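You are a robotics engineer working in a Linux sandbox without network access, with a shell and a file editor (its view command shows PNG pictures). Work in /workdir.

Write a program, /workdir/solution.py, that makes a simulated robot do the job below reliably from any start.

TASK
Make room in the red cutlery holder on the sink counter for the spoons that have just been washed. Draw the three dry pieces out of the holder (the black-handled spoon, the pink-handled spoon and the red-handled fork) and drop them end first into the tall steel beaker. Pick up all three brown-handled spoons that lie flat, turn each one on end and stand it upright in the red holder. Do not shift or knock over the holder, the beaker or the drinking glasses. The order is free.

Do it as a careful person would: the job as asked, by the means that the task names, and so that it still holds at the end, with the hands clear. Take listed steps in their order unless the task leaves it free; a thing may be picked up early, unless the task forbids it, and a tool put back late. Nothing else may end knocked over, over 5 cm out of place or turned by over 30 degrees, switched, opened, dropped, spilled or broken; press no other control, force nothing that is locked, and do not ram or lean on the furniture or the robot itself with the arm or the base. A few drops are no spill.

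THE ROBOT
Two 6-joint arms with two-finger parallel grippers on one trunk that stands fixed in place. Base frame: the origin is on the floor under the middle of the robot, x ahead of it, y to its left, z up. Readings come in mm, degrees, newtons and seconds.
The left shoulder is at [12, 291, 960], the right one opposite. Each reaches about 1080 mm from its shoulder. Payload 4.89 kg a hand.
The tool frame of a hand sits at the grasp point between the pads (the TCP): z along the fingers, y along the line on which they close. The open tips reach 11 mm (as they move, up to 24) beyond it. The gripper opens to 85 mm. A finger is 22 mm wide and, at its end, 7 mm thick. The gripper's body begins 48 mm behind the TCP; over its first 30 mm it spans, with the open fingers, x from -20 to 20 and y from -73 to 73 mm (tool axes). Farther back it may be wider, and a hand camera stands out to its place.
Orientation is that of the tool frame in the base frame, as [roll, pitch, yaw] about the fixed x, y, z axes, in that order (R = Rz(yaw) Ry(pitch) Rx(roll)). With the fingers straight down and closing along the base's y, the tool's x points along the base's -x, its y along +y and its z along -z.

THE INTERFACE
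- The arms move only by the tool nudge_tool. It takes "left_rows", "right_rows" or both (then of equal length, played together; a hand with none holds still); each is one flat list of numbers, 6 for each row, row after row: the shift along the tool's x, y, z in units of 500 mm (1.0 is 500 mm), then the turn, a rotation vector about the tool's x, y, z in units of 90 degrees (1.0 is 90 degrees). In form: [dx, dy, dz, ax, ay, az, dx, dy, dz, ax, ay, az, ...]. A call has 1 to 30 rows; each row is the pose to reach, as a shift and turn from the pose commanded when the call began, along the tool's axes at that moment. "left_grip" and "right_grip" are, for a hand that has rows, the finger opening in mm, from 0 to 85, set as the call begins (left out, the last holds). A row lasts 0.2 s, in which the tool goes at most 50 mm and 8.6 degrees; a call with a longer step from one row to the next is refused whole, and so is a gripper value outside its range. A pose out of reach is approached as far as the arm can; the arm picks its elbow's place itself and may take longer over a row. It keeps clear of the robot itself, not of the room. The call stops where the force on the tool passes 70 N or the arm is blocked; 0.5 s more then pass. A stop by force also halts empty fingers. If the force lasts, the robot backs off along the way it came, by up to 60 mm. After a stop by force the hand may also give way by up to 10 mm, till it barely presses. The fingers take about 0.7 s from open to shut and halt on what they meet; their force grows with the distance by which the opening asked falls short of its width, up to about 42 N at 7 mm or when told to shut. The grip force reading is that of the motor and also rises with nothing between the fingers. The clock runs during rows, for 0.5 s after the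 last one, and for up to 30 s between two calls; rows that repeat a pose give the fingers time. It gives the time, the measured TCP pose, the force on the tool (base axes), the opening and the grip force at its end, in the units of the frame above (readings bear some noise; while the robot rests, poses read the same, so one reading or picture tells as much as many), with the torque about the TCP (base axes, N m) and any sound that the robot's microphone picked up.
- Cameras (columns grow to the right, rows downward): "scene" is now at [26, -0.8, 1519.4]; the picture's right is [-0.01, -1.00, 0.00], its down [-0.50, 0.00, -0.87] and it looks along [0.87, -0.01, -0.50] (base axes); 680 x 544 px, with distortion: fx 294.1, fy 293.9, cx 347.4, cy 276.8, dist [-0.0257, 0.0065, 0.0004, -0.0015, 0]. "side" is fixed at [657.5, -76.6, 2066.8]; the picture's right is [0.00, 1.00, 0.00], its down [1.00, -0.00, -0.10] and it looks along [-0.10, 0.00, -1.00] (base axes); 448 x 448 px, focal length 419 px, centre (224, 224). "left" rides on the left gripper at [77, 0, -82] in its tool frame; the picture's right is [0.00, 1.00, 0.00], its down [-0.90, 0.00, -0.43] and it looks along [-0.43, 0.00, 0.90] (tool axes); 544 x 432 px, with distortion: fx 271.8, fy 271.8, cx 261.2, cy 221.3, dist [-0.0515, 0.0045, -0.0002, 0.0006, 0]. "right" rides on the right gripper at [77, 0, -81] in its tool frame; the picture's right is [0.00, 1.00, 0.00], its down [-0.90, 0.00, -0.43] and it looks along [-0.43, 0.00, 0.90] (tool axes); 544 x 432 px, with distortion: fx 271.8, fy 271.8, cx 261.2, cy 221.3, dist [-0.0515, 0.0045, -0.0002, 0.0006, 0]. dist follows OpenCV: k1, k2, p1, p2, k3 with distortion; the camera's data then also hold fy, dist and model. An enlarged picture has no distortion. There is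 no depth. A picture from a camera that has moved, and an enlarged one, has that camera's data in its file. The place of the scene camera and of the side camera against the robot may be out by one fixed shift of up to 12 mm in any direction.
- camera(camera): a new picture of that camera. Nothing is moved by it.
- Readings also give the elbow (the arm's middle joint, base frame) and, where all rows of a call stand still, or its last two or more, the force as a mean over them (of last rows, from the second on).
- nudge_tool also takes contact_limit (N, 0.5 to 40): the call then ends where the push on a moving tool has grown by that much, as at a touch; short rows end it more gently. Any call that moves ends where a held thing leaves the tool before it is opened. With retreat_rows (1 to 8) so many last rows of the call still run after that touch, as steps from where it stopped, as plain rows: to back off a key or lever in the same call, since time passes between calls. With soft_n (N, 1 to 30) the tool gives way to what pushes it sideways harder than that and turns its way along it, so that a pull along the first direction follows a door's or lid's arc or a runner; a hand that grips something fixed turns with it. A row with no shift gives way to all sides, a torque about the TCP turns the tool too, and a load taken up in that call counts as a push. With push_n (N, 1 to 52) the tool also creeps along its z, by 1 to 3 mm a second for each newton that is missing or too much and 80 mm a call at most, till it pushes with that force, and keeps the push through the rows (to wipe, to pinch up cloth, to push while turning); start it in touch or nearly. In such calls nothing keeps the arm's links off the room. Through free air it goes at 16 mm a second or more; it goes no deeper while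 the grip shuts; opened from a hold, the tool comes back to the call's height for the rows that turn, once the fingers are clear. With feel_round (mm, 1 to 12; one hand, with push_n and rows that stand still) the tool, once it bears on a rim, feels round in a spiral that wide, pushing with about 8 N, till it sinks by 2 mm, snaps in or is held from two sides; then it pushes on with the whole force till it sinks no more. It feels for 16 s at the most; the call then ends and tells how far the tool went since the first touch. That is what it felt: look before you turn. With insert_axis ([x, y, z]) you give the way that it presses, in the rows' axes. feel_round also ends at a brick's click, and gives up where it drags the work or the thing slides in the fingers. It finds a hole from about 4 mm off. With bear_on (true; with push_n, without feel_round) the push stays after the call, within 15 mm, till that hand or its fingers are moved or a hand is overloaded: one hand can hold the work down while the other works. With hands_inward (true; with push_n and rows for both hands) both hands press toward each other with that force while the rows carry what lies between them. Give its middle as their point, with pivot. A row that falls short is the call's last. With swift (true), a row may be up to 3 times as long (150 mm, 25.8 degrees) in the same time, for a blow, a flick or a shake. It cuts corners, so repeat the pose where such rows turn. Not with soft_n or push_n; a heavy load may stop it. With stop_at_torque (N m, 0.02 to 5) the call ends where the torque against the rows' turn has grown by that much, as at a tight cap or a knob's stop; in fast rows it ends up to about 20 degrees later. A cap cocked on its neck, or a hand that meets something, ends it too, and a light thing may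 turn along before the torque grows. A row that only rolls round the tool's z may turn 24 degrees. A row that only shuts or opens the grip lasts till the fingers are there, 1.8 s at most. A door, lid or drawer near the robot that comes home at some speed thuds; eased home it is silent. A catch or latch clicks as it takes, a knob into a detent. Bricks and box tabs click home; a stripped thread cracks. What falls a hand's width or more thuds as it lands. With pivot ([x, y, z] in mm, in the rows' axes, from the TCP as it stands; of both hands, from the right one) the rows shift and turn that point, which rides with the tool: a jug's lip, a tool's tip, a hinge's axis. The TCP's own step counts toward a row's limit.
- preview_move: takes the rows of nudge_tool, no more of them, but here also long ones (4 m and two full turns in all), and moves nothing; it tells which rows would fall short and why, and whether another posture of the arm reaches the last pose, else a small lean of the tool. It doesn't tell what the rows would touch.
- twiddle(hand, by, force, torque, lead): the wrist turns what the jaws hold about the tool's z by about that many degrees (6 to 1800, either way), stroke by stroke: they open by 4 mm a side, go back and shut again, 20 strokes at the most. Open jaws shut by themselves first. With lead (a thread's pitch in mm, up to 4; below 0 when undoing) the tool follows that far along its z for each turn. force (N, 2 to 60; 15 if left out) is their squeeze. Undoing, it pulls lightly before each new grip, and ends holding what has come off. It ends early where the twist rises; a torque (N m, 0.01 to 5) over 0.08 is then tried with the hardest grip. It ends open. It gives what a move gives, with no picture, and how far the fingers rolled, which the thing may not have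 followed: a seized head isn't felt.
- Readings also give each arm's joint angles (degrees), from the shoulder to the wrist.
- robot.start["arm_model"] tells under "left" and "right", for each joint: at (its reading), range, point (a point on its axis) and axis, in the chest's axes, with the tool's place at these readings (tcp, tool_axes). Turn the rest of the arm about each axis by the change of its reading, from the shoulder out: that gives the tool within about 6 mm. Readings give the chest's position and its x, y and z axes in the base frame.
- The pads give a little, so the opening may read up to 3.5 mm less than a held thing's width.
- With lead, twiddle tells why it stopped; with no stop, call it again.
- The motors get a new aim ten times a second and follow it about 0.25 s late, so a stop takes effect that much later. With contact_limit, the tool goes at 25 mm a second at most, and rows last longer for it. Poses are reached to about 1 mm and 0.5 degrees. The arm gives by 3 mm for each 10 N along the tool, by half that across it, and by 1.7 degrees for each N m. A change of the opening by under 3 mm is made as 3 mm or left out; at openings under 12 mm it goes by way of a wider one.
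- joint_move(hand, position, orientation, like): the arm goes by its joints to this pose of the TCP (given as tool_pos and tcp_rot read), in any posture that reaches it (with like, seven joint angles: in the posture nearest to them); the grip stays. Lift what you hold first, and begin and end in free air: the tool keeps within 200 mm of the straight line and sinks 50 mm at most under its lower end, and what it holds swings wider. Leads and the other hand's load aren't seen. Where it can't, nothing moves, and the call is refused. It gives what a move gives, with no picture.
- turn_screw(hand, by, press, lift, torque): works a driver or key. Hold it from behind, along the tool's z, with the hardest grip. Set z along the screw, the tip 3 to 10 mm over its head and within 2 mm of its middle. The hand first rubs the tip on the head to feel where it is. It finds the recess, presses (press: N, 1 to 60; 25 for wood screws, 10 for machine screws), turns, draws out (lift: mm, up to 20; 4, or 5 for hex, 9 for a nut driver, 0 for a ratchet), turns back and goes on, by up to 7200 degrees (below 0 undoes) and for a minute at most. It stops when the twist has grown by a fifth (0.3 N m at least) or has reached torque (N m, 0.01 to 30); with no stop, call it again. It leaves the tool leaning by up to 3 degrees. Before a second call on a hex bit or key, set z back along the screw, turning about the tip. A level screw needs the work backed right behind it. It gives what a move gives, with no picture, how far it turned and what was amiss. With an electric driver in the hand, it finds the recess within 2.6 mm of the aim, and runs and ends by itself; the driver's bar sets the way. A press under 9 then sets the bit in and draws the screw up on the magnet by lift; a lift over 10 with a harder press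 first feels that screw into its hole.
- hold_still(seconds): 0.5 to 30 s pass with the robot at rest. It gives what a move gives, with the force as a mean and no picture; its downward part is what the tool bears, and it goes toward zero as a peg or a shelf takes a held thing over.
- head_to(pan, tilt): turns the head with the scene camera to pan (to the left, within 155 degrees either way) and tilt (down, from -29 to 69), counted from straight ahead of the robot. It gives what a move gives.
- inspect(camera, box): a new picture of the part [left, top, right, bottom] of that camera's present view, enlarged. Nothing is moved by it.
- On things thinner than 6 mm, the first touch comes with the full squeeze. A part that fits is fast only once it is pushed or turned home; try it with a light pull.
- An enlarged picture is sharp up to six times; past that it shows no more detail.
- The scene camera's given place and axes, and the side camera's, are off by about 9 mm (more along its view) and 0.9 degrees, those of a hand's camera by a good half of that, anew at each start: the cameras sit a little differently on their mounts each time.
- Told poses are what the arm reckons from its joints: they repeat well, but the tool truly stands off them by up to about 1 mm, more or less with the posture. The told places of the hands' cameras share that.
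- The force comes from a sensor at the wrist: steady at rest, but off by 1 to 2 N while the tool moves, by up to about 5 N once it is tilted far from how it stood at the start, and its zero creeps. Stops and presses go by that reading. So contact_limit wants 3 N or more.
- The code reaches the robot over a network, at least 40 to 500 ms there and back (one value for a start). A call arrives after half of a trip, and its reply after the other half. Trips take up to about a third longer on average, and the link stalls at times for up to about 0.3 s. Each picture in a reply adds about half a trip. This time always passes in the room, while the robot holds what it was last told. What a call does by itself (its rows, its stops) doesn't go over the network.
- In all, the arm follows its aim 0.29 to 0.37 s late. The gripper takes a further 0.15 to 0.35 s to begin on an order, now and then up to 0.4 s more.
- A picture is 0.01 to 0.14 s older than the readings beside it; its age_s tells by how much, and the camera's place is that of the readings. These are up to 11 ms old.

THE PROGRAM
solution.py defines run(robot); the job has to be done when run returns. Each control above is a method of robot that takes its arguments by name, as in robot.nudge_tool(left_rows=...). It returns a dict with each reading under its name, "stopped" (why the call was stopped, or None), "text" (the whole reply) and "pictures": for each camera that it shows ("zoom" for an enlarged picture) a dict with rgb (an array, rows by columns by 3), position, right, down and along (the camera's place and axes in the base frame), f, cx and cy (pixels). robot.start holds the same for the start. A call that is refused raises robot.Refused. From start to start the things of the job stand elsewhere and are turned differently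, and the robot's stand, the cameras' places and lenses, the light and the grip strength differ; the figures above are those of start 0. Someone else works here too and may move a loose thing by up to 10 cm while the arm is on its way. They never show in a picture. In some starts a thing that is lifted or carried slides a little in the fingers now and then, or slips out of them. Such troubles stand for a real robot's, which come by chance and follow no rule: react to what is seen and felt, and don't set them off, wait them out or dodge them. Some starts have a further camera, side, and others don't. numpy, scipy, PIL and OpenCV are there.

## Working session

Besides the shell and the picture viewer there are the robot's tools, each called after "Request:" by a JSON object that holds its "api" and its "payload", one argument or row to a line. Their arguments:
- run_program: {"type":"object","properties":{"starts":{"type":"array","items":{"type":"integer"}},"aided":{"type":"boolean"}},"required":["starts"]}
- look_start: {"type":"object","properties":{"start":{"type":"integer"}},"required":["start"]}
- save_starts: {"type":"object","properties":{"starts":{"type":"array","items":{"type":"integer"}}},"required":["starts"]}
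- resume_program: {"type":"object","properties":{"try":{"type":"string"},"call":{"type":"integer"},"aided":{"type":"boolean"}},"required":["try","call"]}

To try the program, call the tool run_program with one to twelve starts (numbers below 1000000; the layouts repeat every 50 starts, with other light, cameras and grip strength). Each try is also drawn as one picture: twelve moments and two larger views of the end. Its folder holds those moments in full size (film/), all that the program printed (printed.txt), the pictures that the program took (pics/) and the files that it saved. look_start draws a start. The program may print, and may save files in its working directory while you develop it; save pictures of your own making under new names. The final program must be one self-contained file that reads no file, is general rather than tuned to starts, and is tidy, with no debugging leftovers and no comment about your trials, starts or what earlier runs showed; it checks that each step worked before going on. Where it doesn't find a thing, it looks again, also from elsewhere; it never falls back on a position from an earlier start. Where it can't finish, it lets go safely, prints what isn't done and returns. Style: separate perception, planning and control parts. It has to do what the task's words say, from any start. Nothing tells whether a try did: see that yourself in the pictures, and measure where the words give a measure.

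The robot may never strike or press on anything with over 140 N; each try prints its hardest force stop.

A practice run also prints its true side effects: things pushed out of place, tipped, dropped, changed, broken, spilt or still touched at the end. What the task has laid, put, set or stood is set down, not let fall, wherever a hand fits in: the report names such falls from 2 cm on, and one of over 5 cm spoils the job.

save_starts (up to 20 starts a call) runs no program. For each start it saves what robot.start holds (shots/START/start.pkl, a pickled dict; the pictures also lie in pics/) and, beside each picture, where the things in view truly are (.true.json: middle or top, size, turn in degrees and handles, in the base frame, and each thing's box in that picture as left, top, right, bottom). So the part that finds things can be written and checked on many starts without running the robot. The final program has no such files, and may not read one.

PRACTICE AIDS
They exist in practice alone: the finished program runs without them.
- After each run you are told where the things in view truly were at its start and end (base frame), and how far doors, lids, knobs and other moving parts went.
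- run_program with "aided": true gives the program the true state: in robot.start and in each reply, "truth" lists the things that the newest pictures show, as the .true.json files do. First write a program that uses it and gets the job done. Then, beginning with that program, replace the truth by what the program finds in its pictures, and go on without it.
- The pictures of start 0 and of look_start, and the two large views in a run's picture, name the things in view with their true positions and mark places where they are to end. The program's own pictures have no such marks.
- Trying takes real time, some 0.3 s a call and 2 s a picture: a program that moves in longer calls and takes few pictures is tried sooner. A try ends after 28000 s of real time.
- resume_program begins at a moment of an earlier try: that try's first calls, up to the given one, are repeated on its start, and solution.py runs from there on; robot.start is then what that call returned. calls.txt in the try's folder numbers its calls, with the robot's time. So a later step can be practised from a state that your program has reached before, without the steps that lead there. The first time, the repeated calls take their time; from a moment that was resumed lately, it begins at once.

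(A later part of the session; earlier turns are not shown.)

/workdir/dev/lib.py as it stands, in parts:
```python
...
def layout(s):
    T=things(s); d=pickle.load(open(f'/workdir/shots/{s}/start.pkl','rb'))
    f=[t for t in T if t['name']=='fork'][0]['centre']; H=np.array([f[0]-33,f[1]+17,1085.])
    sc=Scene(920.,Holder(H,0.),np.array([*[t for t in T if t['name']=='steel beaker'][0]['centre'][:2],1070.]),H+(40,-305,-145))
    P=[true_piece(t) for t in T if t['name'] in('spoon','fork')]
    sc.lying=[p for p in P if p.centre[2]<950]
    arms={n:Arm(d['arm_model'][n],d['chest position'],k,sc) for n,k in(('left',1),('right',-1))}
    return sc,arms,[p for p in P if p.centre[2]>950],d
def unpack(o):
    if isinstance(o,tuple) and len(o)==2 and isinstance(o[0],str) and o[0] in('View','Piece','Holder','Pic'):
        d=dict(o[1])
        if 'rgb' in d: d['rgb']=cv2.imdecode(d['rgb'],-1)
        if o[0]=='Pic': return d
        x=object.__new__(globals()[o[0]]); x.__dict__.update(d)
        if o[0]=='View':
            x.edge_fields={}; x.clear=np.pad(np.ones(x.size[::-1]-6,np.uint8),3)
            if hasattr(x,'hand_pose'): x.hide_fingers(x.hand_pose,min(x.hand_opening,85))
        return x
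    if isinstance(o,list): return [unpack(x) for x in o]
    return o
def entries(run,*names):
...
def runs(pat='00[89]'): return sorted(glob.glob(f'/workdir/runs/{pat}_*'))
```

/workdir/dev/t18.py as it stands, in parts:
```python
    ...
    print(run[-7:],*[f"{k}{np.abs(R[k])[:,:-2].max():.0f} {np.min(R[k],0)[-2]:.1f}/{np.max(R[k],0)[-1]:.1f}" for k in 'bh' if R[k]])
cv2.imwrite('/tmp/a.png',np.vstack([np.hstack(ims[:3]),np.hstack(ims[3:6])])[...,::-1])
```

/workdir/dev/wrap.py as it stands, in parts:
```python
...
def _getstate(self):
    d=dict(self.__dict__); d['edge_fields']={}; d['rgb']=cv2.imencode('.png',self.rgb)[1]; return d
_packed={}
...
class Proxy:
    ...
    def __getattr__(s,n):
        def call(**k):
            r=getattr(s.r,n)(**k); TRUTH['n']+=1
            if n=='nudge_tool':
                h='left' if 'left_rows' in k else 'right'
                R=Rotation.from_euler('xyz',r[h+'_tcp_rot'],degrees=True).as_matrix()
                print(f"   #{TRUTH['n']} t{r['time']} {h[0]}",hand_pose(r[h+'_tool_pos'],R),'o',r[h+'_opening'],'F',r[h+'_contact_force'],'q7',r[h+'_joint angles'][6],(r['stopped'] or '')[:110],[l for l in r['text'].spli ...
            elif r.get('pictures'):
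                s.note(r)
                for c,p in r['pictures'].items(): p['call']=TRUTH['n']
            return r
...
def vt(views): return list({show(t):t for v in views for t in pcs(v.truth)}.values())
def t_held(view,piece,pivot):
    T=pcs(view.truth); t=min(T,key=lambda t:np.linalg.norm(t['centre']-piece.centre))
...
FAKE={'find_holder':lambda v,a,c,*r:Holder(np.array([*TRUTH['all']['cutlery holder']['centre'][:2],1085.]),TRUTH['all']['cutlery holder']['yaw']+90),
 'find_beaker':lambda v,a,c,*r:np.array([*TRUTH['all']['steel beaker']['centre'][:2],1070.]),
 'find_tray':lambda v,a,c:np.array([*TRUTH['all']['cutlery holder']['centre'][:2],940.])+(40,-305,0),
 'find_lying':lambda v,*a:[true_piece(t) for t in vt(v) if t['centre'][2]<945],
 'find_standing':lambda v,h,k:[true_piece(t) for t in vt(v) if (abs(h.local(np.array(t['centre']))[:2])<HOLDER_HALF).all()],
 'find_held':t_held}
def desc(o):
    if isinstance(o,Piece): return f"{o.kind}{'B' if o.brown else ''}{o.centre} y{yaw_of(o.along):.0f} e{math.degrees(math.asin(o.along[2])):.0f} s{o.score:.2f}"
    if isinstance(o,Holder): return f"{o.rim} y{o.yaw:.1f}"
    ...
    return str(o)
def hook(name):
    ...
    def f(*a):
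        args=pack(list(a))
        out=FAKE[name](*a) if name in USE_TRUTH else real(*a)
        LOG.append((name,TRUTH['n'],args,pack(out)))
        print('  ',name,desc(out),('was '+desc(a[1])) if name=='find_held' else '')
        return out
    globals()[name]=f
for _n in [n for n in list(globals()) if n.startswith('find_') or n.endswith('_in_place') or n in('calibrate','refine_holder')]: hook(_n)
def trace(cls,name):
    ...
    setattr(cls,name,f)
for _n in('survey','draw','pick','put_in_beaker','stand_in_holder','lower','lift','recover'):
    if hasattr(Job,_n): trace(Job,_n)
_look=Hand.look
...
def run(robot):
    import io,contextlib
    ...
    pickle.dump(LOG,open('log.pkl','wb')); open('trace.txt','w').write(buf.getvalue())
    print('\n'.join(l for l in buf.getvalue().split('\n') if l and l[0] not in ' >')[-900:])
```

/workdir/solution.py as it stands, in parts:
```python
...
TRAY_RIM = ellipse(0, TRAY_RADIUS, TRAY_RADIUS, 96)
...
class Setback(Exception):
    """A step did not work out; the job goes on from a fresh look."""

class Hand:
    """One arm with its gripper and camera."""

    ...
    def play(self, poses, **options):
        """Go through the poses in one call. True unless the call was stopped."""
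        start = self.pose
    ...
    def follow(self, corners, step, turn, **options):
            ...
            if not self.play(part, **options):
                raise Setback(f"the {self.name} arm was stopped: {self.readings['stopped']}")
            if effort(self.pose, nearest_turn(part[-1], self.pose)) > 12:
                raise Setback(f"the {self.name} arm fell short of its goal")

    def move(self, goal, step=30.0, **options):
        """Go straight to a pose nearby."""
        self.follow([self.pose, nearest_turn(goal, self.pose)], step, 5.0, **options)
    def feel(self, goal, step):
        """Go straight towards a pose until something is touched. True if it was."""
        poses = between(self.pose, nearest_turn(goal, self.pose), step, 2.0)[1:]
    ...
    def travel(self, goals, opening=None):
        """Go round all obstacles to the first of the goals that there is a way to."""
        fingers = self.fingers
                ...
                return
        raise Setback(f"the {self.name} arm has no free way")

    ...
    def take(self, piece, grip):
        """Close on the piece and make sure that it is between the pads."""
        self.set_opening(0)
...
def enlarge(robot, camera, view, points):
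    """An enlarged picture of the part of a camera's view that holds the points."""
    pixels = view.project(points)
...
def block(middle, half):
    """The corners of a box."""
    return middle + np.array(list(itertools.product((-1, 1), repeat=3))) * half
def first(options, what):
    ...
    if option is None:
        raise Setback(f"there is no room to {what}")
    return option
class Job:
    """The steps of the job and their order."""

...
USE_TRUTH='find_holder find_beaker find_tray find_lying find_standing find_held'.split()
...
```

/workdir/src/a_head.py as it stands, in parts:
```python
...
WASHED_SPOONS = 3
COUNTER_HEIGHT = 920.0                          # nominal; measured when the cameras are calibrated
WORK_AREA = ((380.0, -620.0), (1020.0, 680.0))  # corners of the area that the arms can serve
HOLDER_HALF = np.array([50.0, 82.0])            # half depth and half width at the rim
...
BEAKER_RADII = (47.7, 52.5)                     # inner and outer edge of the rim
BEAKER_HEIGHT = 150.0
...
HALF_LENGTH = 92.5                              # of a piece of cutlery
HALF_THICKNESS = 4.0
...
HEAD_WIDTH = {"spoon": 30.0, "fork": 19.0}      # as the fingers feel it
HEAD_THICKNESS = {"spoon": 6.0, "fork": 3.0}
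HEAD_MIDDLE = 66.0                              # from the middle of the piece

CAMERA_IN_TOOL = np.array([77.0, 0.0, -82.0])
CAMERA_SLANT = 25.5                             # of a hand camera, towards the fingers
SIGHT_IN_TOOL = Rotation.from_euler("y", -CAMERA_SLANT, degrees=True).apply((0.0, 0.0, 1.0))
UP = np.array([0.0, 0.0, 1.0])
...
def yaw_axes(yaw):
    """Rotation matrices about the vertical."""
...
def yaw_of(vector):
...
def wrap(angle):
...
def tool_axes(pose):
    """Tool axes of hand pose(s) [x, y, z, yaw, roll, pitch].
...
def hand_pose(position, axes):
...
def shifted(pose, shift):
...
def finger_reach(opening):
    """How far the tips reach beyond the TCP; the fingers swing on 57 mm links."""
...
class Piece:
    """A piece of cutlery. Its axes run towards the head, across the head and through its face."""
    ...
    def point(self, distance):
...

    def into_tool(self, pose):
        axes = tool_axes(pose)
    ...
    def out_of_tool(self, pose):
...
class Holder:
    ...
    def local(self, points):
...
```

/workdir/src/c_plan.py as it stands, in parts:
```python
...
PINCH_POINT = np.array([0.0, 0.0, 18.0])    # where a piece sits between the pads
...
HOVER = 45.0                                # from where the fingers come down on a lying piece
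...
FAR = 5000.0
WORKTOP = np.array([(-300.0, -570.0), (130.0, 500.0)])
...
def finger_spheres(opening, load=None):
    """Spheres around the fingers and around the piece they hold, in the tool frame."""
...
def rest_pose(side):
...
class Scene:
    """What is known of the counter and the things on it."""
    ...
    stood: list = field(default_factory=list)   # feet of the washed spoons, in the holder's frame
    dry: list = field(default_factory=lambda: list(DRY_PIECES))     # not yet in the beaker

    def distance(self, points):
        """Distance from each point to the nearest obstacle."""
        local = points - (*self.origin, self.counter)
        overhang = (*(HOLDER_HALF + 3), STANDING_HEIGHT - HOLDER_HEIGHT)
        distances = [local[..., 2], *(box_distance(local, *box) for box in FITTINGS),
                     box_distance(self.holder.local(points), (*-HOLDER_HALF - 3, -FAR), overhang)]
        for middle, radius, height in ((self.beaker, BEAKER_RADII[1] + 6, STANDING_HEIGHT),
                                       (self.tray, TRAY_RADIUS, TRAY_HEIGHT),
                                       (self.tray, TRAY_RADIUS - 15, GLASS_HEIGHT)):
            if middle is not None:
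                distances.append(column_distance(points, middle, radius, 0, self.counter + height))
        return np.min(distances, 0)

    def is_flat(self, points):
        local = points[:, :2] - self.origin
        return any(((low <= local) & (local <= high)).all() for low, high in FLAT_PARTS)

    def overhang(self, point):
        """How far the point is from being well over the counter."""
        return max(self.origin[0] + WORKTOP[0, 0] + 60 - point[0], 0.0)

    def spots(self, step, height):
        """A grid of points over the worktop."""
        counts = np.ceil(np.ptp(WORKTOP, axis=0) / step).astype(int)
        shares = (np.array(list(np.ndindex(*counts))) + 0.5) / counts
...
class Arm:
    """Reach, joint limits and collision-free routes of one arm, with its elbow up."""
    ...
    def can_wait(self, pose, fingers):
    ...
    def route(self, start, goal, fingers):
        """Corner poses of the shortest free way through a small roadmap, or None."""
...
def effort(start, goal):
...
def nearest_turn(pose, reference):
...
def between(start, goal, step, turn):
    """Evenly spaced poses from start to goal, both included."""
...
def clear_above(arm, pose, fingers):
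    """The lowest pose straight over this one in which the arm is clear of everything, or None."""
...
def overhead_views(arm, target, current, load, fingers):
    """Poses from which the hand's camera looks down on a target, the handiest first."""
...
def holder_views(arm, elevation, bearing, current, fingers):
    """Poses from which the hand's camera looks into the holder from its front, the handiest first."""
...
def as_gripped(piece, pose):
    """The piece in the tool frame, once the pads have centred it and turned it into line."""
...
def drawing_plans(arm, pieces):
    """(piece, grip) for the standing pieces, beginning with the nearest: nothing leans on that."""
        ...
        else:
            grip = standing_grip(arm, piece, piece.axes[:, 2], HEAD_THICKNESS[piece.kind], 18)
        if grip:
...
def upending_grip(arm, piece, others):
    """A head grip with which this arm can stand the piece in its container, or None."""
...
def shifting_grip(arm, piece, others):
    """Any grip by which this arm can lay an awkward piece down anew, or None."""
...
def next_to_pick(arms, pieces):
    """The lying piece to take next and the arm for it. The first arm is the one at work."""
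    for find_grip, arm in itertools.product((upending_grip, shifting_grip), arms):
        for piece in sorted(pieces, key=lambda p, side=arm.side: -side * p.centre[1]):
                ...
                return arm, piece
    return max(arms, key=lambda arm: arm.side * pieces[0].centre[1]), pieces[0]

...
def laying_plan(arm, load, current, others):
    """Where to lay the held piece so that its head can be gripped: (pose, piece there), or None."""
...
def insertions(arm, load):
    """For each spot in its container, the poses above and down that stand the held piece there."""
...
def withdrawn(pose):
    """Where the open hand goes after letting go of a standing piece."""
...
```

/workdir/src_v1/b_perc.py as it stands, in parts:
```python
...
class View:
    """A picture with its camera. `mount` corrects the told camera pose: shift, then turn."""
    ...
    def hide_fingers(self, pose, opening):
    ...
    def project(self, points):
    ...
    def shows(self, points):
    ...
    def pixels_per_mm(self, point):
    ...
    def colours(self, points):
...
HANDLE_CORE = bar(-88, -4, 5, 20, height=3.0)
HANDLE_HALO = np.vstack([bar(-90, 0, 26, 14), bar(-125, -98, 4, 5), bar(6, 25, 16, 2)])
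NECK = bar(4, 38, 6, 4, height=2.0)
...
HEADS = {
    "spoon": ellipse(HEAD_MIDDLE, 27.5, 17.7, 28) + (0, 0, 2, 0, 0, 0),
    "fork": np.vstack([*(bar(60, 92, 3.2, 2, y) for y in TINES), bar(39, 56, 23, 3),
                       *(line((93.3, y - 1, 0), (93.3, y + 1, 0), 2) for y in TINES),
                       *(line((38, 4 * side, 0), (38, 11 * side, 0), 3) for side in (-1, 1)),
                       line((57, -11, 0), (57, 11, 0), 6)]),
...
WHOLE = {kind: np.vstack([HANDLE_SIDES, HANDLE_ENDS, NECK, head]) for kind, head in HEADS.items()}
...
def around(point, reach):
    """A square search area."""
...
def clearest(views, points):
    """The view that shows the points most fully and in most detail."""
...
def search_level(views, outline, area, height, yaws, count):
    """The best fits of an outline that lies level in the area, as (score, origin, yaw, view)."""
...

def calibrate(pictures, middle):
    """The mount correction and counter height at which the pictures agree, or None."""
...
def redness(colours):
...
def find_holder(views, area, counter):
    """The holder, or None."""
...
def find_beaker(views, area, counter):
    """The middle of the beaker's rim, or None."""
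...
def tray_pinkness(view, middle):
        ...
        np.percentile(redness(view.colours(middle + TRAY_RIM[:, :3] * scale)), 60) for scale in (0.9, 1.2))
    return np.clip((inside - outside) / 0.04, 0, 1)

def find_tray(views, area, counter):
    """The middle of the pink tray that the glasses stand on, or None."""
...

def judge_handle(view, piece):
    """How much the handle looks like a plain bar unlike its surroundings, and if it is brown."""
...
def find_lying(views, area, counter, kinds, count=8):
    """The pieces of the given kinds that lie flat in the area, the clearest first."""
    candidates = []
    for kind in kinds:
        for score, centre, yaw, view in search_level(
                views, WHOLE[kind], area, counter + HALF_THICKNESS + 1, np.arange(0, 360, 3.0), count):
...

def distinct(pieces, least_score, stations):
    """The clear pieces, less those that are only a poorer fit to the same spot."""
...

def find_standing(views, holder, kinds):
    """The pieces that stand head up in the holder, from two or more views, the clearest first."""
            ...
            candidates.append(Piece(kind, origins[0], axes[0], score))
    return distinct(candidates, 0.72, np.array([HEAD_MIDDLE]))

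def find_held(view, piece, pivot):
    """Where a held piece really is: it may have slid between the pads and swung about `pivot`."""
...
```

```bash
cd /workdir && python3 - <<'E'
p='/workdir/src/a_head.py'; s=open(p).read()
s=s.replace('HEAD_THICKNESS = {"spoon": 6.0, "fork": 3.0}','HEAD_THICKNESS = 5.0')
open(p,'w').write(s)
p='/workdir/src/c_plan.py'; s=open(p).read()
s=s.replace('HEAD_THICKNESS[piece.kind], 18','HEAD_THICKNESS, 20')
open(p,'w').write(s)
p='/workdir/src/b_perc.py'; s=open(p).read()
a=s.index('def judge_handle'); b=s.index('def distinct')
s=s[:a]+'''def part_tones(view, piece, part):
    points = piece.centre + part[:, :3] @ piece.axes.T
    return np.log(view.colours(points[view.shows(points)]) + 8)


def handle_solidity(view, piece):
    """How much the handle looks like a plain bar that differs from its surroundings."""
    inner, outer = (part_tones(view, piece, part) for part in (HANDLE_CORE, HANDLE_HALO))
    if min(len(inner), len(outer)) < 12:
        return 0.0
    plain, unlike = (np.linalg.norm(tones - np.median(inner, axis=0), axis=1) for tones in (inner, outer))
    return (unlike[:, None] > plain + 0.12).mean()


def has_brown_handle(view, piece):
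    red, green, blue = np.median(part_tones(view, piece, HANDLE_CORE), axis=0)
    return bool(blue < green and blue + 0.3 < red < green + 0.58)


def find_lying(views, area, counter, kinds, least_score):
    """The pieces of the given kinds that lie flat in the area, the clearest first."""
    candidates = []
    for kind in kinds:
        for score, centre, yaw, view in search_level(
                views, WHOLE[kind], area, counter + HALF_THICKNESS + 1, np.arange(0, 360, 3.0), 10):
            piece = Piece(kind, centre, yaw_axes(yaw), washed=kind == "spoon")
            candidates.append(replace(piece, score=score * handle_solidity(view, piece)))
    return distinct(candidates, least_score, np.linspace(-70, 70, 8))


'''+s[b:]
s=s.replace('''    return np.clip((inside - outside) / 0.04, 0, 1)''','''    return np.clip((inside - outside) / 0.04, 0, 1) * (inside < 0.2)''')
open(p,'w').write(s)
E
cat > src/d_ctrl.py <<'E'
# ==================================================================================================
# Control
# ==================================================================================================

MOST_SETBACKS = 30
HEAD_TURNS = ((0, 43), (12, 52), (-12, 35))     # pan and tilt
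HOLDER_VIEW_SETS = (((32, 12), (50, -8)),       # elevation and bearing
                    ((40, -50), (34, -25), (48, -5)),
                    ((40, 50), (34, 25), (48, 5)))
CALIBRATION_POSES = np.array([                  # of the left hand, from the foot of the holder
    (-340, -20, 265, 0, 0, -10), (-270, -30, 265, 0, 0, 25), (-270, 270, 340, 0, 0, 25),
    (-230, 0, 275, -75, 0, 25), (-270, 40, 310, -155, 0, 52)], float)


class Setback(Exception):
    """A step did not work out; the job goes on from a fresh look."""


class Slip(Setback):
    """The held piece left the fingers."""

    def __init__(self, piece):
        super().__init__(f"a {piece.kind} slipped out of the fingers")
        self.piece = piece


def block(middle, half):
    """The corners of a box."""
    return middle + np.array(list(itertools.product((-1, 1), repeat=3))) * half


def enlarge(robot, camera, view, points):
    """An enlarged picture of the part of a camera's view that holds the points."""
    pixels = view.project(points)
    share = np.clip((np.ptp(pixels, axis=0) / view.size).max(), 0.2, 1.0)
    size = np.floor(share * view.size)
    low = np.clip((pixels.min(0) + pixels.max(0) - size) / 2, 0, view.size - size)
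    box = [int(value) for value in (*low, *(low + size))]
    return robot.inspect(camera=camera, box=box)["pictures"]["zoom"]


class Hand:
    """One arm with its gripper and camera."""

    def __init__(self, robot, name, scene):
        self.robot, self.name = robot, name
        self.side = 1 if name == "left" else -1
        self.arm = Arm(robot.start["arm_model"][name], robot.start["chest position"], self.side, scene)
        self.readings = robot.start
        self.mount = None               # correction of the camera's pose
        self.counter = COUNTER_HEIGHT   # as this camera sees it
        self.load = None                # the held piece, in the tool frame
        self.load_width = 0.0

    @property
    def pose(self):
        turn = Rotation.from_euler("xyz", self.readings[self.name + "_tcp_rot"], degrees=True)
        return hand_pose(self.readings[self.name + "_tool_pos"], turn.as_matrix())

    @property
    def opening(self):
        return min(self.readings[self.name + "_opening"], WIDE_OPEN)

    @property
    def fingers(self):
        return finger_spheres(self.opening, self.load)

    @property
    def viewing_fingers(self):
        """The fingers as they are for a picture: wide open, unless they hold something."""
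        return self.fingers if self.load else finger_spheres(WIDE_OPEN)

    def send(self, rows, opening=None, **options):
        options[self.name + "_rows"] = [float(value) for value in np.ravel(rows)]
        if opening is not None and not self.load:
            options[self.name + "_grip"] = float(opening)
        self.readings = self.robot.nudge_tool(**options)
        if self.load and self.opening < 0.4 * self.load_width:
            piece, self.load = self.load.out_of_tool(self.pose), None
            raise Slip(piece)

    def play(self, poses, **options):
        """Go through the poses in one call. True unless the call was stopped."""
        start = self.pose
        axes = tool_axes(start)
        turns = Rotation.from_matrix(axes.T @ tool_axes(poses)).as_rotvec(degrees=True)
        self.send(np.hstack([(poses[:, :3] - start[:3]) @ axes / 500, turns / 90]), **options)
        return self.readings["stopped"] is None

    def follow(self, corners, step, turn, **options):
        poses = np.vstack([between(a, b, step, turn)[1:] for a, b in zip(corners, corners[1:])])
        for part in np.array_split(poses, math.ceil(len(poses) / 22)):
            if not self.play(part, **options):
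                raise Setback(f"the {self.name} arm was stopped: {self.readings['stopped']}")
            if effort(self.pose, nearest_turn(part[-1], self.pose)) > 12:
                raise Setback(f"the {self.name} arm fell short of its goal")

    def move(self, goal, step=30.0):
        """Go straight to a pose nearby."""
        self.follow([self.pose, nearest_turn(goal, self.pose)], step, 5.0)

    def feel(self, goal, step):
        """Go straight towards a pose until something is touched. True if it was."""
        poses = between(self.pose, nearest_turn(goal, self.pose), step, 2.0)[1:]
        return not all(self.play(part, contact_limit=4.0)
                       for part in np.array_split(poses, math.ceil(len(poses) / 30)))

    def settle(self, goal, tolerance):
        """Feel the way down to where a touch is due at `goal`; tell how much higher it came."""
        touched = self.feel(shifted(goal, 14 * UP), 5.0)
        if not touched and not self.feel(shifted(goal, -9 * UP), 2.0):
            raise Setback("nothing was felt where the hand should have come to rest")
        height = self.pose[2] - goal[2]
        if height > tolerance:
            raise Setback(f"something was in the way {height:.0f} mm above the goal")
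        return height

    def travel(self, goals, opening=None):
        """Go round all obstacles to the first of the goals that there is a way to."""
        fingers = self.fingers
        if opening is not None and not self.load:
            fingers = np.vstack([fingers, finger_spheres(opening)])
        for goal in goals[:5]:
            corners = self.arm.route(self.pose, goal, fingers)
            if corners:
                self.follow(corners, 34.0 if self.load else 42.0, 7.0, opening=opening)
                return
        raise Setback(f"the {self.name} arm has no free way")

    def back_off(self):
        """Rise straight out of whatever the hand is in."""
        if not self.arm.can_wait(self.pose, self.fingers):
            goal = clear_above(self.arm, self.pose, self.fingers)
            if goal is not None:
                self.move(goal, 15)

    def rest(self):
        goal = rest_pose(self.side)
        if effort(self.pose, nearest_turn(goal, self.pose)) > 20:
            self.travel([goal], WIDE_OPEN)

    def set_opening(self, opening):
        self.send(np.zeros(6), opening)

    def take(self, piece, grip):
        """Close on the piece and make sure that it is between the pads."""
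        self.set_opening(0)
        width = self.opening
        if abs(width - grip.width) > 4:
            self.set_opening(grip.opening)
            raise Setback(f"the fingers closed to {width:.0f} mm instead of {grip.width:.0f} mm")
        self.load, self.load_width = as_gripped(piece, self.pose), width

    def let_go(self):
        self.load = None
        self.set_opening(self.load_width + 10)

    def picture(self):
        return self.robot.camera(camera=self.name)["pictures"][self.name]

    def close_up(self, points):
        axes = tool_axes(self.pose)
        lens = dict(self.robot.start["pictures"][self.name], right=axes[:, 1],
                    along=axes @ SIGHT_IN_TOOL, down=np.cross(axes @ SIGHT_IN_TOOL, axes[:, 1]),
                    position=self.pose[:3] + axes @ CAMERA_IN_TOOL)
        return enlarge(self.robot, self.name, View(lens), points)

    def look(self, points=None):
        """A view from the hand's camera, enlarged to the given points if there are any."""
        view = View(self.picture() if points is None else self.close_up(points), self.mount)
        view.hide_fingers(self.pose, self.opening)
        return view

    def view_load(self):
        """See how the held piece really sits in the fingers."""
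        pose = self.pose
        piece = self.load.out_of_tool(pose)
        view = self.look(np.vstack([block(piece.point(end), 22) for end in (-110, 75)]))
        if abs(self.load.axes[1, 1]) > 0.6:
            pivot = pose[:3] + tool_axes(pose) @ PINCH_POINT
            self.load = find_held(view, piece, pivot).into_tool(pose)
        return view


class Lookout:
    """Moves the cameras about and keeps the scene up to date."""

    def __init__(self, robot, scene, hands):
        self.robot, self.scene, self.hands = robot, scene, hands
        self.head_turns = itertools.cycle(HEAD_TURNS)
        self.calibration_shifts = itertools.cycle([(0, 0, 0), (25, -50, 15), (10, 30, 35)])

    def use(self, hand):
        """Make a hand ready for work, with the other one out of its way."""
        for other in self.hands:
            if other is not hand:
                other.rest()
        if hand.mount is None:
            self.calibrate(hand)
        self.scene.counter = hand.counter

    def calibrate(self, hand):
        foot, pictures = np.append(self.scene.origin, COUNTER_HEIGHT), []
        base = np.append(foot + next(self.calibration_shifts), (180, 0, 0))
        for pose in base + CALIBRATION_POSES * (1, hand.side, 1, hand.side, 1, 1):
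            hand.travel([pose, shifted(pose, 40 * UP)], WIDE_OPEN)
            pictures.append(hand.picture())
        fit = calibrate(pictures, foot + (-150, -100, 0))
        if fit is None:
            raise Setback(f"the pictures of the {hand.name} hand do not agree")
        hand.mount, hand.counter = fit

    def head_views(self):
        """The whole counter as the head's camera sees it, with the arms out of the way."""
        for hand in self.hands:
            hand.rest()
        pan, tilt = next(self.head_turns)
        self.robot.head_to(pan=pan, tilt=tilt)
        whole = View(self.robot.camera(camera="scene")["pictures"]["scene"])
        middle = np.append(np.mean(WORK_AREA, axis=0), COUNTER_HEIGHT)
        parts = [block(middle + (0, y, 0), (260, 290, 0)) for y in (-350, 350, 0)]
        return [whole] + [View(enlarge(self.robot, "scene", whole, part)) for part in parts]

    def survey(self):
        """Find all things roughly with the head's camera, then the containers exactly."""
        scene, views = self.scene, self.head_views()
        scene.holder = find_holder(views, WORK_AREA, scene.counter)
        if scene.holder is None:
            scene.holder = find_holder([View(hand.picture()) for hand in self.hands],
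                                       WORK_AREA, scene.counter)
        if scene.holder is None:
            raise Setback("the holder is not to be seen")
        scene.origin = scene.holder.rim[:2]
        scene.beaker = find_beaker(views, WORK_AREA, scene.counter)
        scene.tray = find_tray(views, WORK_AREA, scene.counter)
        scene.lying = self.suspects(views, 0.3)
        hand = self.nearer_hand(scene.holder.rim if scene.beaker is None else scene.beaker)
        self.use(hand)
        scene.tray = self.locate(hand, find_tray, scene.tray, "tray")
        self.view_beaker(hand)
        self.view_holder(hand, 50, -8)
        scene.origin = scene.holder.rim[:2]

    def nearer_hand(self, point):
        return max(self.hands, key=lambda hand: hand.side * point[1])

    def suspects(self, views, least_score):
        """What may be lying pieces in the head's views."""
        area = self.scene.origin + WORKTOP + np.array([[-70], [70]])
        return find_lying(views, area, self.scene.counter, self.lying_kinds(), least_score)[:3]

    def lying_kinds(self):
        return {"spoon", *(self.scene.dry if self.scene.holder_emptied else ())}

    def look_down(self, hand, spot):
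        """A view from over the spot, or None if the hand can't get there."""
        poses = overhead_views(hand.arm, spot, hand.pose, hand.load, hand.viewing_fingers)
        if not poses:
            return None
        hand.travel(poses, WIDE_OPEN)
        return hand.look()

    def locate(self, hand, find, last_seen, name):
        """Look for a container from above: where it was last seen, then all over the counter."""
        scene = self.scene
        spots = scene.spots(280, BEAKER_HEIGHT)
        if last_seen is not None:
            lead = np.append(last_seen[:2], spots[0][2])
            spots = sorted([lead, *spots], key=lambda spot: np.linalg.norm(spot - lead))
        for spot in spots:
            view = self.look_down(hand, spot)
            found = find([view], around(spot, 250), scene.counter) if view else None
            if found is not None:
                return found
        raise Setback(f"the {name} is not to be seen")

    def view_beaker(self, hand):
        for _ in range(3):
            last_seen = self.scene.beaker
            self.scene.beaker = self.locate(hand, find_beaker, last_seen, "beaker")
            if last_seen is not None and np.linalg.norm(self.scene.beaker - last_seen) < 50:
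                return

    def view_holder(self, hand, elevation, bearing):
        """A close view into the holder."""
        scene = self.scene
        for _ in range(3):
            rim = scene.holder.rim
            hand.travel(holder_views(hand.arm, elevation, bearing, hand.pose, hand.viewing_fingers),
                        WIDE_OPEN)
            view = hand.look(block(rim, (60, 95, 25)))
            holder = find_holder([view], around(rim, 200), scene.counter)
            scene.holder = holder or self.locate(hand, find_holder, rim, "holder")
            if np.linalg.norm(scene.holder.rim - rim) < 15:
                return view
        raise Setback("the holder is not seen twice in the same place")

    def view_counter(self, hand, spot):
        """The pieces that lie around the spot, the nearest first."""
        scene, view = self.scene, self.look_down(hand, spot)
        if view is None:
            return []
        found = find_lying([view], around(spot, 260), scene.counter, self.lying_kinds(), 0.52)
        unseen = [piece for piece in scene.lying
                  if not view.shows(piece.point(np.linspace(-110, 110, 9))).all()
                  and not any(piece.resembles(other) for other in found)]
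        scene.lying = found + unseen
        return sorted(found, key=lambda piece: np.linalg.norm(piece.centre - spot))

    def view_lying(self, hand, piece):
        """The piece as it lies now, seen from straight above, or None."""
        for _ in range(3):
            spot = piece.centre
            self.scene.lying.remove(piece)
            piece = next(iter(self.view_counter(hand, spot)), None)
            if piece is None or np.linalg.norm(piece.centre - spot) < 45:
                break
        return piece

    def search_counter(self, thorough):
        """Look for more lying pieces. True if there are any."""
        scene = self.scene
        spots = [piece.centre for piece in self.suspects(self.head_views(), 0.3 if thorough else 0.52)]
        if thorough:
            spots += sorted(scene.spots(220, HALF_THICKNESS), key=lambda spot: spot[1])
        for spot in spots:
            hand = self.nearer_hand(spot)
            self.use(hand)
            if self.view_counter(hand, spot):
                return True
        return False

    def check_container(self, hand):
        """Make sure that the container for the held piece is still around it."""
        scene, views = self.scene, [hand.look()]
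        if hand.load.washed:
            expected = scene.holder.rim
            holder = find_holder(views, around(expected, 200), scene.counter)
            seen = holder.rim if holder else None
        else:
            expected = scene.beaker
            seen = find_beaker(views, around(expected, 200), scene.counter)
        if seen is not None and np.linalg.norm(seen - expected) > 25:
            raise Setback("the container is no longer where it was seen")


class Job:
    """The steps of the job and their order."""

    def __init__(self, robot):
        self.robot = robot
        self.scene = Scene()
        self.hands = [Hand(robot, name, self.scene) for name in ("right", "left")]
        self.lookout = Lookout(robot, self.scene, self.hands)
        self.hand = self.hands[0]   # the one at work
        self.surveyed = False
        self.finished = False
        self.tries = 0              # setbacks since a piece last went into its container
        self.refusals = 0           # tries at putting in the piece that is held now
        self.blank_looks = 0        # looks into the holder, one after another, that showed nothing

    def use(self, hand):
        self.lookout.use(hand)
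        self.hand = hand

    def choose(self, options, skip, what):
        """The best option, or after setbacks one of the next best."""
        options = list(itertools.islice(options, skip + 1))
        if not options:
            raise Setback(f"there is no room to {what}")
        return options[skip % len(options)]

    def draw(self):
        """Draw a dry piece out of the holder."""
        self.use(self.lookout.nearer_hand(self.scene.beaker))
        scene, hand = self.scene, self.hand
        angles = HOLDER_VIEW_SETS[(self.blank_looks + self.tries // 2) % len(HOLDER_VIEW_SETS)]
        views = [self.lookout.view_holder(hand, *pair) for pair in angles]
        pieces = find_standing(views, scene.holder, scene.dry, 0.72 - 0.04 * self.blank_looks)
        if not pieces:
            self.blank_looks += 1
            scene.holder_emptied = self.blank_looks == len(HOLDER_VIEW_SETS)
            return
        piece, grip = self.choose(drawing_plans(hand.arm, pieces), self.tries // 2,
                                  "grip a piece in the holder")
        hand.set_opening(grip.opening)
        hand.travel([grip.before])
        if hand.feel(grip.at, 4.0) and hand.pose[2] > grip.at[2] + 4:
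            hand.move(grip.before)
            raise Setback("a finger met something on its way to a piece in the holder")
        hand.take(piece, grip)
        self.blank_looks = self.refusals = 0
        hand.follow([hand.pose, shifted(hand.pose, 12 * UP), nearest_turn(grip.after, hand.pose)], 15, 3)

    def pick(self):
        """Pick up a piece that lies on the counter."""
        scene = self.scene
        hands = {hand.arm: hand for hand in (self.hand, *self.hands)}
        arm, piece = next_to_pick(list(hands), scene.lying)
        hand = hands[arm]
        self.use(hand)
        piece = self.lookout.view_lying(hand, piece)
        if piece is None:
            raise Setback("a piece is not where it was seen")
        others = [other for other in scene.lying if other is not piece]
        grip = upending_grip(arm, piece, others) if self.tries % 4 < 3 else None
        self.refusals = 0 if grip else MOST_REFUSALS
        grip = grip or shifting_grip(arm, piece, others)
        if grip is None:
            raise Setback(f"the {hand.name} hand has no room to take a lying {piece.kind}")
        hand.set_opening(grip.opening)
        hand.travel([grip.before])
        height = hand.settle(grip.at, 9)
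        lengthening = finger_reach(grip.width) - finger_reach(grip.opening)
        hand.move(shifted(grip.at, (height + lengthening + 0.2) * UP))
        level = scene.counter + height + HALF_THICKNESS
        hand.take(replace(piece, centre=np.append(piece.centre[:2], level)), grip)
        scene.lying = others
        hand.move(grip.after, 15)

    def lay_down(self):
        """Lay the held piece where it is easy to take by its head."""
        hand, scene = self.hand, self.scene
        plan = laying_plan(hand.arm, hand.load, hand.pose, scene.lying)
        if plan is None:
            raise Setback(f"there is no room to lay the {hand.load.kind} down")
        pose, piece = plan
        above = shifted(pose, HOVER * UP)
        hand.travel([above])
        hand.settle(pose, 20)
        hand.let_go()
        scene.lying.append(piece)
        hand.move(above)

    def deliver(self):
        """Stand the held piece in its container."""
        hand, scene = self.hand, self.scene
        skip, self.refusals = self.refusals, self.refusals + 1
        if hand.load.washed:
            self.lookout.view_holder(hand, 42, 0)
        view = hand.view_load()
        if hand.load.washed and "spoon" in scene.dry:
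            hand.load.washed = has_brown_handle(view, hand.load.out_of_tool(hand.pose))
        if not hand.load.washed:
            self.lookout.view_beaker(hand)
        above, _ = self.choose(insertions(hand.arm, hand.load), skip, "put the piece in")
        hand.travel([above])
        hand.view_load()
        above, down = self.choose(insertions(hand.arm, hand.load), skip, "put the piece in")
        hand.travel([above])
        piece = hand.load.out_of_tool(down)
        hand.settle(down, 18)
        self.lookout.check_container(hand)
        hand.let_go()
        scene.note_delivered(piece)
        self.tries = 0
        hand.move(withdrawn(hand.pose), 20)

    def step(self):
        scene = self.scene
        if not self.surveyed:
            self.lookout.survey()
            self.surveyed = True
        elif self.hand.load and self.refusals < MOST_REFUSALS:
            self.deliver()
        elif self.hand.load:
            self.lay_down()
        elif scene.dry and not scene.holder_emptied:
            self.draw()
        elif scene.lying:
            self.pick()
        else:
            self.finished = not self.lookout.search_counter(thorough=bool(scene.undone()))

    def attempt(self, action):
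        """Do something; after a setback, say so. True if it worked."""
        try:
            action()
        except (Setback, self.robot.Refused) as setback:
            print(f"Setback: {setback}")
            self.tries += 1
            if isinstance(setback, Slip):
                self.scene.note_fallen(setback.piece)
            return False
        return True

    def run(self):
        for hand in self.hands:
            self.attempt(lambda hand=hand: hand.move(rest_pose(hand.side), 42))
        for _ in range(MOST_STEPS):
            if not self.attempt(self.step) and self.scene.holder:
                self.attempt(self.hand.back_off)
            if self.finished or self.tries > MOST_TRIES:
                break
        if self.hand.load:
            self.attempt(self.lay_down)
        for hand in self.hands:
            self.attempt(hand.rest)
        undone = self.scene.undone()
        print("Not done: " + "; ".join(undone) if undone else "Done.")


def run(robot):
    Job(robot).run()
E
python3 - <<'E'
p='/workdir/src/d_ctrl.py'; s=open(p).read()
s=s.replace('MOST_SETBACKS = 30\n','''MOST_STEPS = 90
MOST_TRIES = 14                                 # setbacks without any progress
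MOST_REFUSALS = 3                               # tries at putting a piece in before gripping it anew
''')
open(p,'w').write(s)
p='/workdir/src/a_head.py'; s=open(p).read()
s=s.replace('CAMERA_IN_TOOL =','WIDE_OPEN = 85.0\nCAMERA_IN_TOOL =')
s=s.replace('''    def into_tool(self, pose):''','''    def resembles(self, other):
        """Whether a rough sighting may be of the same piece as the other."""
        return np.linalg.norm(self.centre - other.centre) < 50 and abs(self.along @ other.along) > 0.9

    def into_tool(self, pose):''')
open(p,'w').write(s)
p='/workdir/src/c_plan.py'; s=open(p).read()
s=s.replace('''     # not yet in the beaker

''','''     # not yet in the beaker
    holder_emptied: bool = False                # no dry piece is left in it, although some are missing

    def note_delivered(self, piece):
        if piece.washed:
            self.stood.append(self.holder.local(piece.point(-HALF_LENGTH)))
        elif self.dry:
            self.dry.remove(piece.kind if piece.kind in self.dry else self.dry[0])

    def note_fallen(self, piece):
        """Work out where a piece went that slipped out of the fingers."""
        foot = piece.point(-HALF_LENGTH)
        in_holder = (np.abs(self.holder.local(foot)[:2]) < HOLDER_HALF - 10).all()
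        in_beaker = np.linalg.norm((foot - self.beaker)[:2]) < BEAKER_RADII[0] - 10
        if in_holder if piece.washed else in_beaker:
            self.note_delivered(piece)
        elif not (in_holder or in_beaker):
            centre = np.append(piece.centre[:2], self.counter + HALF_THICKNESS)
            self.lying.append(replace(piece, centre=centre, axes=yaw_axes(yaw_of(piece.along))))

    def undone(self):
        """What is left of the job, in words."""
        return ([f"a dry {kind} is not in the beaker" for kind in self.dry]
                + ["a washed spoon is not in the holder"] * (WASHED_SPOONS - len(self.stood)))

''')
open(p,'w').write(s)
p='/workdir/src/b_perc.py'; s=open(p).read()
s=s.replace('def find_standing(views, holder, kinds):','def find_standing(views, holder, kinds, least_score):')
s=s.replace('''    candidates = []
    for kind in kinds:
        outline = np.vstack([HEADS[kind], NECK])''','''    candidates = []
    for kind in sorted(set(kinds)):
        outline = np.vstack([HEADS[kind], NECK])''')
s=s.replace("return distinct(candidates, 0.72, np.array([HEAD_MIDDLE]))","return distinct(candidates, least_score, np.array([HEAD_MIDDLE]))[:len(kinds)]")
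open(p,'w').write(s)
E
cat > dev/t4.py <<'E'
from lib import *
def sim(sc,arms,st,out):
    A=arms['right']; F=finger_spheres(85); cur=rest_pose(-1)
    def go(A,cur,goals,f,tag):
        for g in goals[:5]:
            if A.route(cur,g,f): return g
        out.append('NOWAY'+tag); return cur
    if st: cur=go(A,cur,overhead_views(A,sc.tray+130*UP,cur,None,F),F,'tray')
    for k in range(len(st)):
        for e,b in HOLDER_VIEW_SETS[k]: cur=go(A,cur,holder_views(A,e,b,cur,F),F,f'view{b}')
        pl=next(drawing_plans(A,st),None)
        if pl is None: out.append('NOGRIP'); continue
        p,g=pl; st.remove(p); p.washed=False; go(A,cur,[g.before],finger_spheres(g.opening),'grip')
        L=as_gripped(p,g.at); i=next(insertions(A,L),None); f=finger_spheres(30,L)
        cur=go(A,g.after,overhead_views(A,sc.beaker,g.after,L,f),f,'bview'); o=f"v{cur[3]:.0f}/{cur[5]:.0f}o{sc.overhang(L.out_of_tool(cur).centre):.0f}" if k==0 else ''
        if i: go(A,cur,[i[0]],f,'entry'); cur=withdrawn(i[1]); sc.note_delivered(p)
        out.append(o+(f">{i[0][3]:.0f}" if i else 'NOINS'))
    sc.dry=[]
    for _ in range(8):
        if not sc.lying: break
        B,p=next_to_pick([A]+[a for a in arms.values() if a is not A],sc.lying)
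        if B is not A: go(A,cur,[rest_pose(A.side)],F,'rest'); cur=rest_pose(B.side); A=B
        o='rl'[A.side>0]
        cur=go(A,cur,overhead_views(A,p.centre,cur,None,F),F,'over'); sc.lying.remove(p)
        g=upending_grip(A,p,sc.lying); up=bool(g); g=g or shifting_grip(A,p,sc.lying)
        if not g: out.append('NOTAKE'); continue
        go(A,cur,[g.before],finger_spheres(g.opening),'hover'); p.centre[2]=924
        L=as_gripped(p,g.at); f=finger_spheres(g.width,L)
        if up:
            cur=go(A,g.after,holder_views(A,42,0,g.after,f),f,'hview'); i=next(insertions(A,L)); go(A,cur,[i[0]],f,'entry'); cur=withdrawn(i[1])
            sc.note_delivered(L.out_of_tool(i[1])); o+=f"{-g.at[5]:.0f}({sc.stood[-1][0]:.0f},{sc.stood[-1][1]:.0f})"
        else:
            pose,q=laying_plan(A,L,g.after,sc.lying); cur=go(A,g.after,[shifted(pose,HOVER*UP)],f,'lay'); sc.lying.append(q)
            o+=f'T{wrap(yaw_of(q.along)-yaw_of(p.along)):.0f}d{np.linalg.norm(q.centre-p.centre):.0f}'+(f'p{g.at[5]:.0f}' if g.at[5] else '')
        out.append(o)
    if sc.lying: out.append('LEFT')
if __name__=='__main__':
  for s in range(int(sys.argv[1]),30,2):
    sc,arms,st,d=layout(s); out=[]; t0=time.time(); sim(sc,arms,st,out)
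    print(s,' '.join(out),round(time.time()-t0),flush=True)
E
sed -i "s/sc=Scene(920.,Holder/sc=Scene(920.,H[:2],Holder/" dev/lib.py
cd dev && export OMP_NUM_THREADS=1 OPENBLAS_NUM_THREADS=1; (python3 t4.py 0 > /tmp/o0 2>&1 & python3 t4.py 1 > /tmp/o1 2>&1; wait); sort -n /tmp/o0 /tmp/o1
```

```text
0 v270/25o0>-30 >-30 >-30 r32(-6,-47) rT150d56 r32(-6,47) lT-30d16 l32(-7,31) 14
1 v270/25o0>-30 >-30 >-30 r32(-6,-47) l32(-6,47) lT60d0 l32(-7,31) 20
2 v270/25o0>-30 >-30 >-30 r32(-6,-47) r32(-6,47) rT90d0 r32(-7,-31) 13
3 v270/25o0>-30 >-30 >-30 r32(-6,-47) r32(-6,47) r32(-7,-31) 15
4 v240/25o0>-30 >-30 >-30 r32(-6,-47) r32(-6,47) lT-120d0 l32(-7,31) 12
5 v270/25o0>-30 >-30 >-30 rT90d0 r32(-6,-47) rT150d56 r32(-6,47) rT0d442p18 r32(-7,-31) 25
6 v240/25o0>-30 >-30 >-30 r32(-6,-47) l32(-6,47) lT-150d38 l32(-7,31) 15
7 v270/25o0>-30 >-30 >-30 r32(-6,-47) l32(-6,47) lT-150d56 l32(-7,31) 17
8 v270/25o0>-30 >-30 >-30 r32(-6,-47) rT150d56 r32(-6,47) lT-60d41 l32(-7,31) 11
9 v270/25o0>-45 >-30 >-30 r32(-6,-47) l32(-6,47) lT-150d56 l32(-7,31) 18
10 v240/25o0>-30 >-30 >-30 r32(-6,-47) l32(-6,47) lT-180d0 l32(-7,31) 8
11 v270/25o0>-30 >-30 >-30 r32(-6,-47) l32(-6,47) lT-150d56 l32(-7,31) 13
12 v270/25o0>-30 >-30 >-30 rT90d0 r32(-6,-47) rT150d56 r32(-6,47) rT150d631p-18 r32(-7,-31) 23
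13 v270/25o0>-15 >-30 >-30 r32(-6,-47) l32(-6,47) lT-150d98 l32(-7,31) 14
14 v240/25o0>-30 >-30 >-30 rT90d54 r32(-6,-47) rT-60d98 r32(-6,47) lT-60d0 l32(-7,31) 20
15 v240/25o0>-30 NOWAYview-50 >-30 >-30 rT60d0 r32(-6,-47) rT150d56 r32(-6,47) lT-30d70 l32(-7,31) 16
16 v240/25o0>-30 >-30 >-30 r32(-6,-47) r32(-6,47) rT-150d56 r32(-7,-31) 14
17 v270/25o0>-15 >-30 >-30 r32(-6,-47) rT150d286 r32(-6,47) rT150d365 r32(-7,-31) 20
18 v270/25o0>-30 >-30 >-30 r32(-6,-47) rT-90d0 r32(-6,47) rT0d468p18 r32(-7,-31) 15
19 v270/25o0>-30 >-30 >-30 r32(-6,-47) l32(-6,47) lT-150d56 l32(-7,31) 12
20 v270/25o0>-30 >-30 >-30 r32(-6,-47) r32(-6,47) rT90d0 r32(-7,-31) 12
21 v240/25o0>-30 NOWAYview-50 >-30 >-30 l32(-6,47) l32(-6,-47) lT60d0 l32(-7,31) 9
22 v240/25o0>-30 >-30 >-30 r32(-6,-47) r32(-6,47) rT60d7 r32(-7,-31) 13
23 v270/25o0>-30 >-30 >-30 l32(-6,47) lT-120d75 l32(-6,-47) lT30d0 l32(-7,31) 14
24 v270/25o0>-45 >-45 >-30 r32(-6,-47) rT-60d0 r32(-6,47) lT60d0 l32(-7,31) 11
25 v270/25o0>-30 >-30 >-30 r32(-6,-47) rT-60d0 r32(-6,47) NOWAYlay rT-90d475p50 r32(-7,-31) 17
26 v270/25o0>-30 >-30 >-30 r32(-6,-47) l32(-6,47) lT150d0 l32(-7,31) 11
27 v270/25o0>-30 >-30 >-30 rT120d0 r32(-6,-47) rT150d41 r32(-6,47) lT30d0 l32(-7,31) 17
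28 v270/25o0>-45 >-45 >-30 r32(-6,-47) rT90d78 r32(-6,47) lT60d0 l32(-7,31) 14
29 v270/25o0>-15 >-30 >-30 l32(-6,47) lT60d181 l32(-6,-47) lT120d63 l32(-7,31) 15
```

```bash
cd /workdir && python3 - <<'E'
p='/workdir/src/c_plan.py'; s=open(p).read()
a=s.index('    for find_grip, arm in itertools.product((upending'); b=s.index('    return max(arms, key=lambda arm: arm.side * pieces[0]')
s=s[:a]+'''    for crossing, find_grip, arm in itertools.product((130, FAR), (upending_grip, shifting_grip), arms):
        for piece in sorted(pieces, key=lambda p, side=arm.side: -side * p.centre[1]):
            others = [other for other in pieces if other is not piece]
            if -arm.side * piece.centre[1] < crossing and find_grip(arm, piece, others):
                return arm, piece
'''+s[b:]
open(p,'w').write(s)

p='/workdir/dev/wrap.py'; s=open(p).read()
s=s.replace("d['edge_fields']={}; d['rgb']","d['edge_fields']={}; d.pop('clear'); d['rgb']")
a=s.index('def t_held'); b=s.index('def desc')
s=s[:a]+s[b:]
s=s.replace("'B' if o.brown","'B' if o.washed")
s=s.replace("out=FAKE[name](*a) if name in USE_TRUTH else real(*a)","t0=_time.process_time(); out=real(*a); t0=_time.process_time()-t0")
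s=s.replace("print('  ',name,desc(out),","print('  ',name,f'{t0:.1f}s',desc(out),")
s=s.replace("n.endswith('_in_place') or n in('calibrate','refine_holder')","n in('calibrate','has_brown_handle')")
s=s.replace('''for _n in('survey','draw','pick','put_in_beaker','stand_in_holder','lower','lift','recover'):
    if hasattr(Job,_n): trace(Job,_n)''','''for _n in('draw','pick','deliver','lay_down'): trace(Job,_n)
for _n in('survey','calibrate','search_counter','view_lying'): trace(Lookout,_n)''')
s=s.replace("def call(**k):\n            r=getattr","def call(**k):\n            r=getattr")
s=s.replace("l[0] not in ' >')[-900:])","l[0] not in ' >')[-700:])")
s=s.replace("hand_pose(r[h+'_tool_pos'],R),'o'","hand_pose(r[h+'_tool_pos'],R),'o'")
open(p,'w').write(s)
E
sed -i "s/echo \"USE_TRUTH='\$2'.split()\" >> solution.py; //" dev/build.sh; cat dev/build.sh; dev/build.sh dev
cd dev && cat t14.py && cat > t14.py <<'E'
from lib import *
for run in runs():
    s=int(run.split('start')[-1]); sc=layout(s)[0]
    n,k,a,out=next(entries(run,'find_tray')); t0=time.time()
    h=find_holder(*a); t=find_tray(*a); t1=time.time()-t0
    v=a[0][1]
    print(s,h and (h.rim-sc.holder.rim,round(h.yaw)),None if t is None else t-sc.tray,'%.3f'%np.percentile(redness(v.colours(t+TRAY_RIM[:,:3]*.9)),60) if t is not None else '',round(t1))
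E
python3 t14.py
```

```text
#!/bin/bash
# usage: build.sh final | dev [truth names]
cd /workdir
cat src/a_head.py src/b_perc.py src/c_plan.py src/d_ctrl.py > solution.py
if [ "$1" != final ]; then cat dev/wrap.py >> solution.py; fi
python3 -c "import solution"
from lib import *
for run in runs():
    n,k,a,b=next(entries(run,'find_beaker'))
    f=search_level(a[0],BEAKER_RIM,a[1],a[2]+150,[0.],8)
    n,k,a,t=next(entries(run,'find_tray'))
    g=sorted([(round(s*tray_pinkness(v,m),2),round(s,2),round(np.linalg.norm(m-t))) for s,m,_,v in search_level(a[0],TRAY_RIM,a[1],a[2]+20,[0.],16)])[::-1]
    print(*[f'{x[0]:.2f},{beaker_flanks(x[3],x[1]):.2f},{np.linalg.norm(x[1]-b):.0f}' for x in f if x is f[0] or np.linalg.norm(x[1]-f[0][1])>10][:3],'|',*[','.join(map(str,x)) for x in g[:1]+[x for x in g if x[2]>50][:1]])
0 (array([15.7, 14.2,  0. ]), -3) [-1.2 14.4  0. ] 0.074 8
3 (array([-7.7, -8.3,  0. ]), 1) [-5.1 -8.1  0. ] 0.090 8
1 (array([-63. ,  22.6,   0. ]), 1) [21.2 18.9  0. ] 0.075 8
11 (array([8.8, 1.2, 0. ]), -2) [-0.8 -0.6  0. ] 0.057 8
13 (array([-104.3,   16.5,    0. ]), -3) [-10.4  11.4   0. ] 0.074 7
15 (array([-70.7,  -7.8,   0. ]), -5) [ 22.3 -18.7   0. ] 0.077 6
2 (array([-97.9,  11.3,   0. ]), -9) [2.  0.8 0. ] 0.083 6
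4 (array([-65.4,   8.1,   0. ]), 3) [25.6  5.2  0. ] 0.056 5
5 (array([-87.8,  23.9,   0. ]), -5) [ 0.9 14.   0. ] 0.055 5
6 (array([-152.3,    4.2,    0. ]), -87) [-12.7   1.4   0. ] 0.050 6
7 (array([-85.3,   6.8,   0. ]), -4) [-0.9 -9.4  0. ] 0.050 6
9 (array([-139.9,   20.7,    0. ]), 89) [-7.   4.4  0. ] 0.068 6
```

```bash
cd /workdir/dev && cat > t19.py <<'E'
from lib import *
ims=[];ims2=[]
for run in runs():
    s=int(run.split('start')[-1]); sc=layout(s)[0]
    n,k,a,out=next(entries(run,'find_tray'))
    v=clearest(a[0],block(sc.holder.rim-80*UP,(50,82,82)))
    c=v.project(sc.holder.rim-80*UP); r=int(170*v.pixels_per_mm(sc.holder.rim))
    for im,L in((draw(v),ims),(np.repeat(np.clip(redness(cv2.GaussianBlur(v.rgb.astype(float),(0,0),1))*500,0,255).astype(np.uint8)[...,None],3,2),ims2)):
        L.append(cv2.resize(cv2.getRectSubPix(im,(2*r,2*r),tuple(c)),(260,260)))
cv2.imwrite('/tmp/a.png',np.vstack([np.hstack(x) for x in(ims[:6],ims2[:6],ims[6:],ims2[6:])])[...,::-1])
E
python3 t19.py
```

```text
(no output)
```

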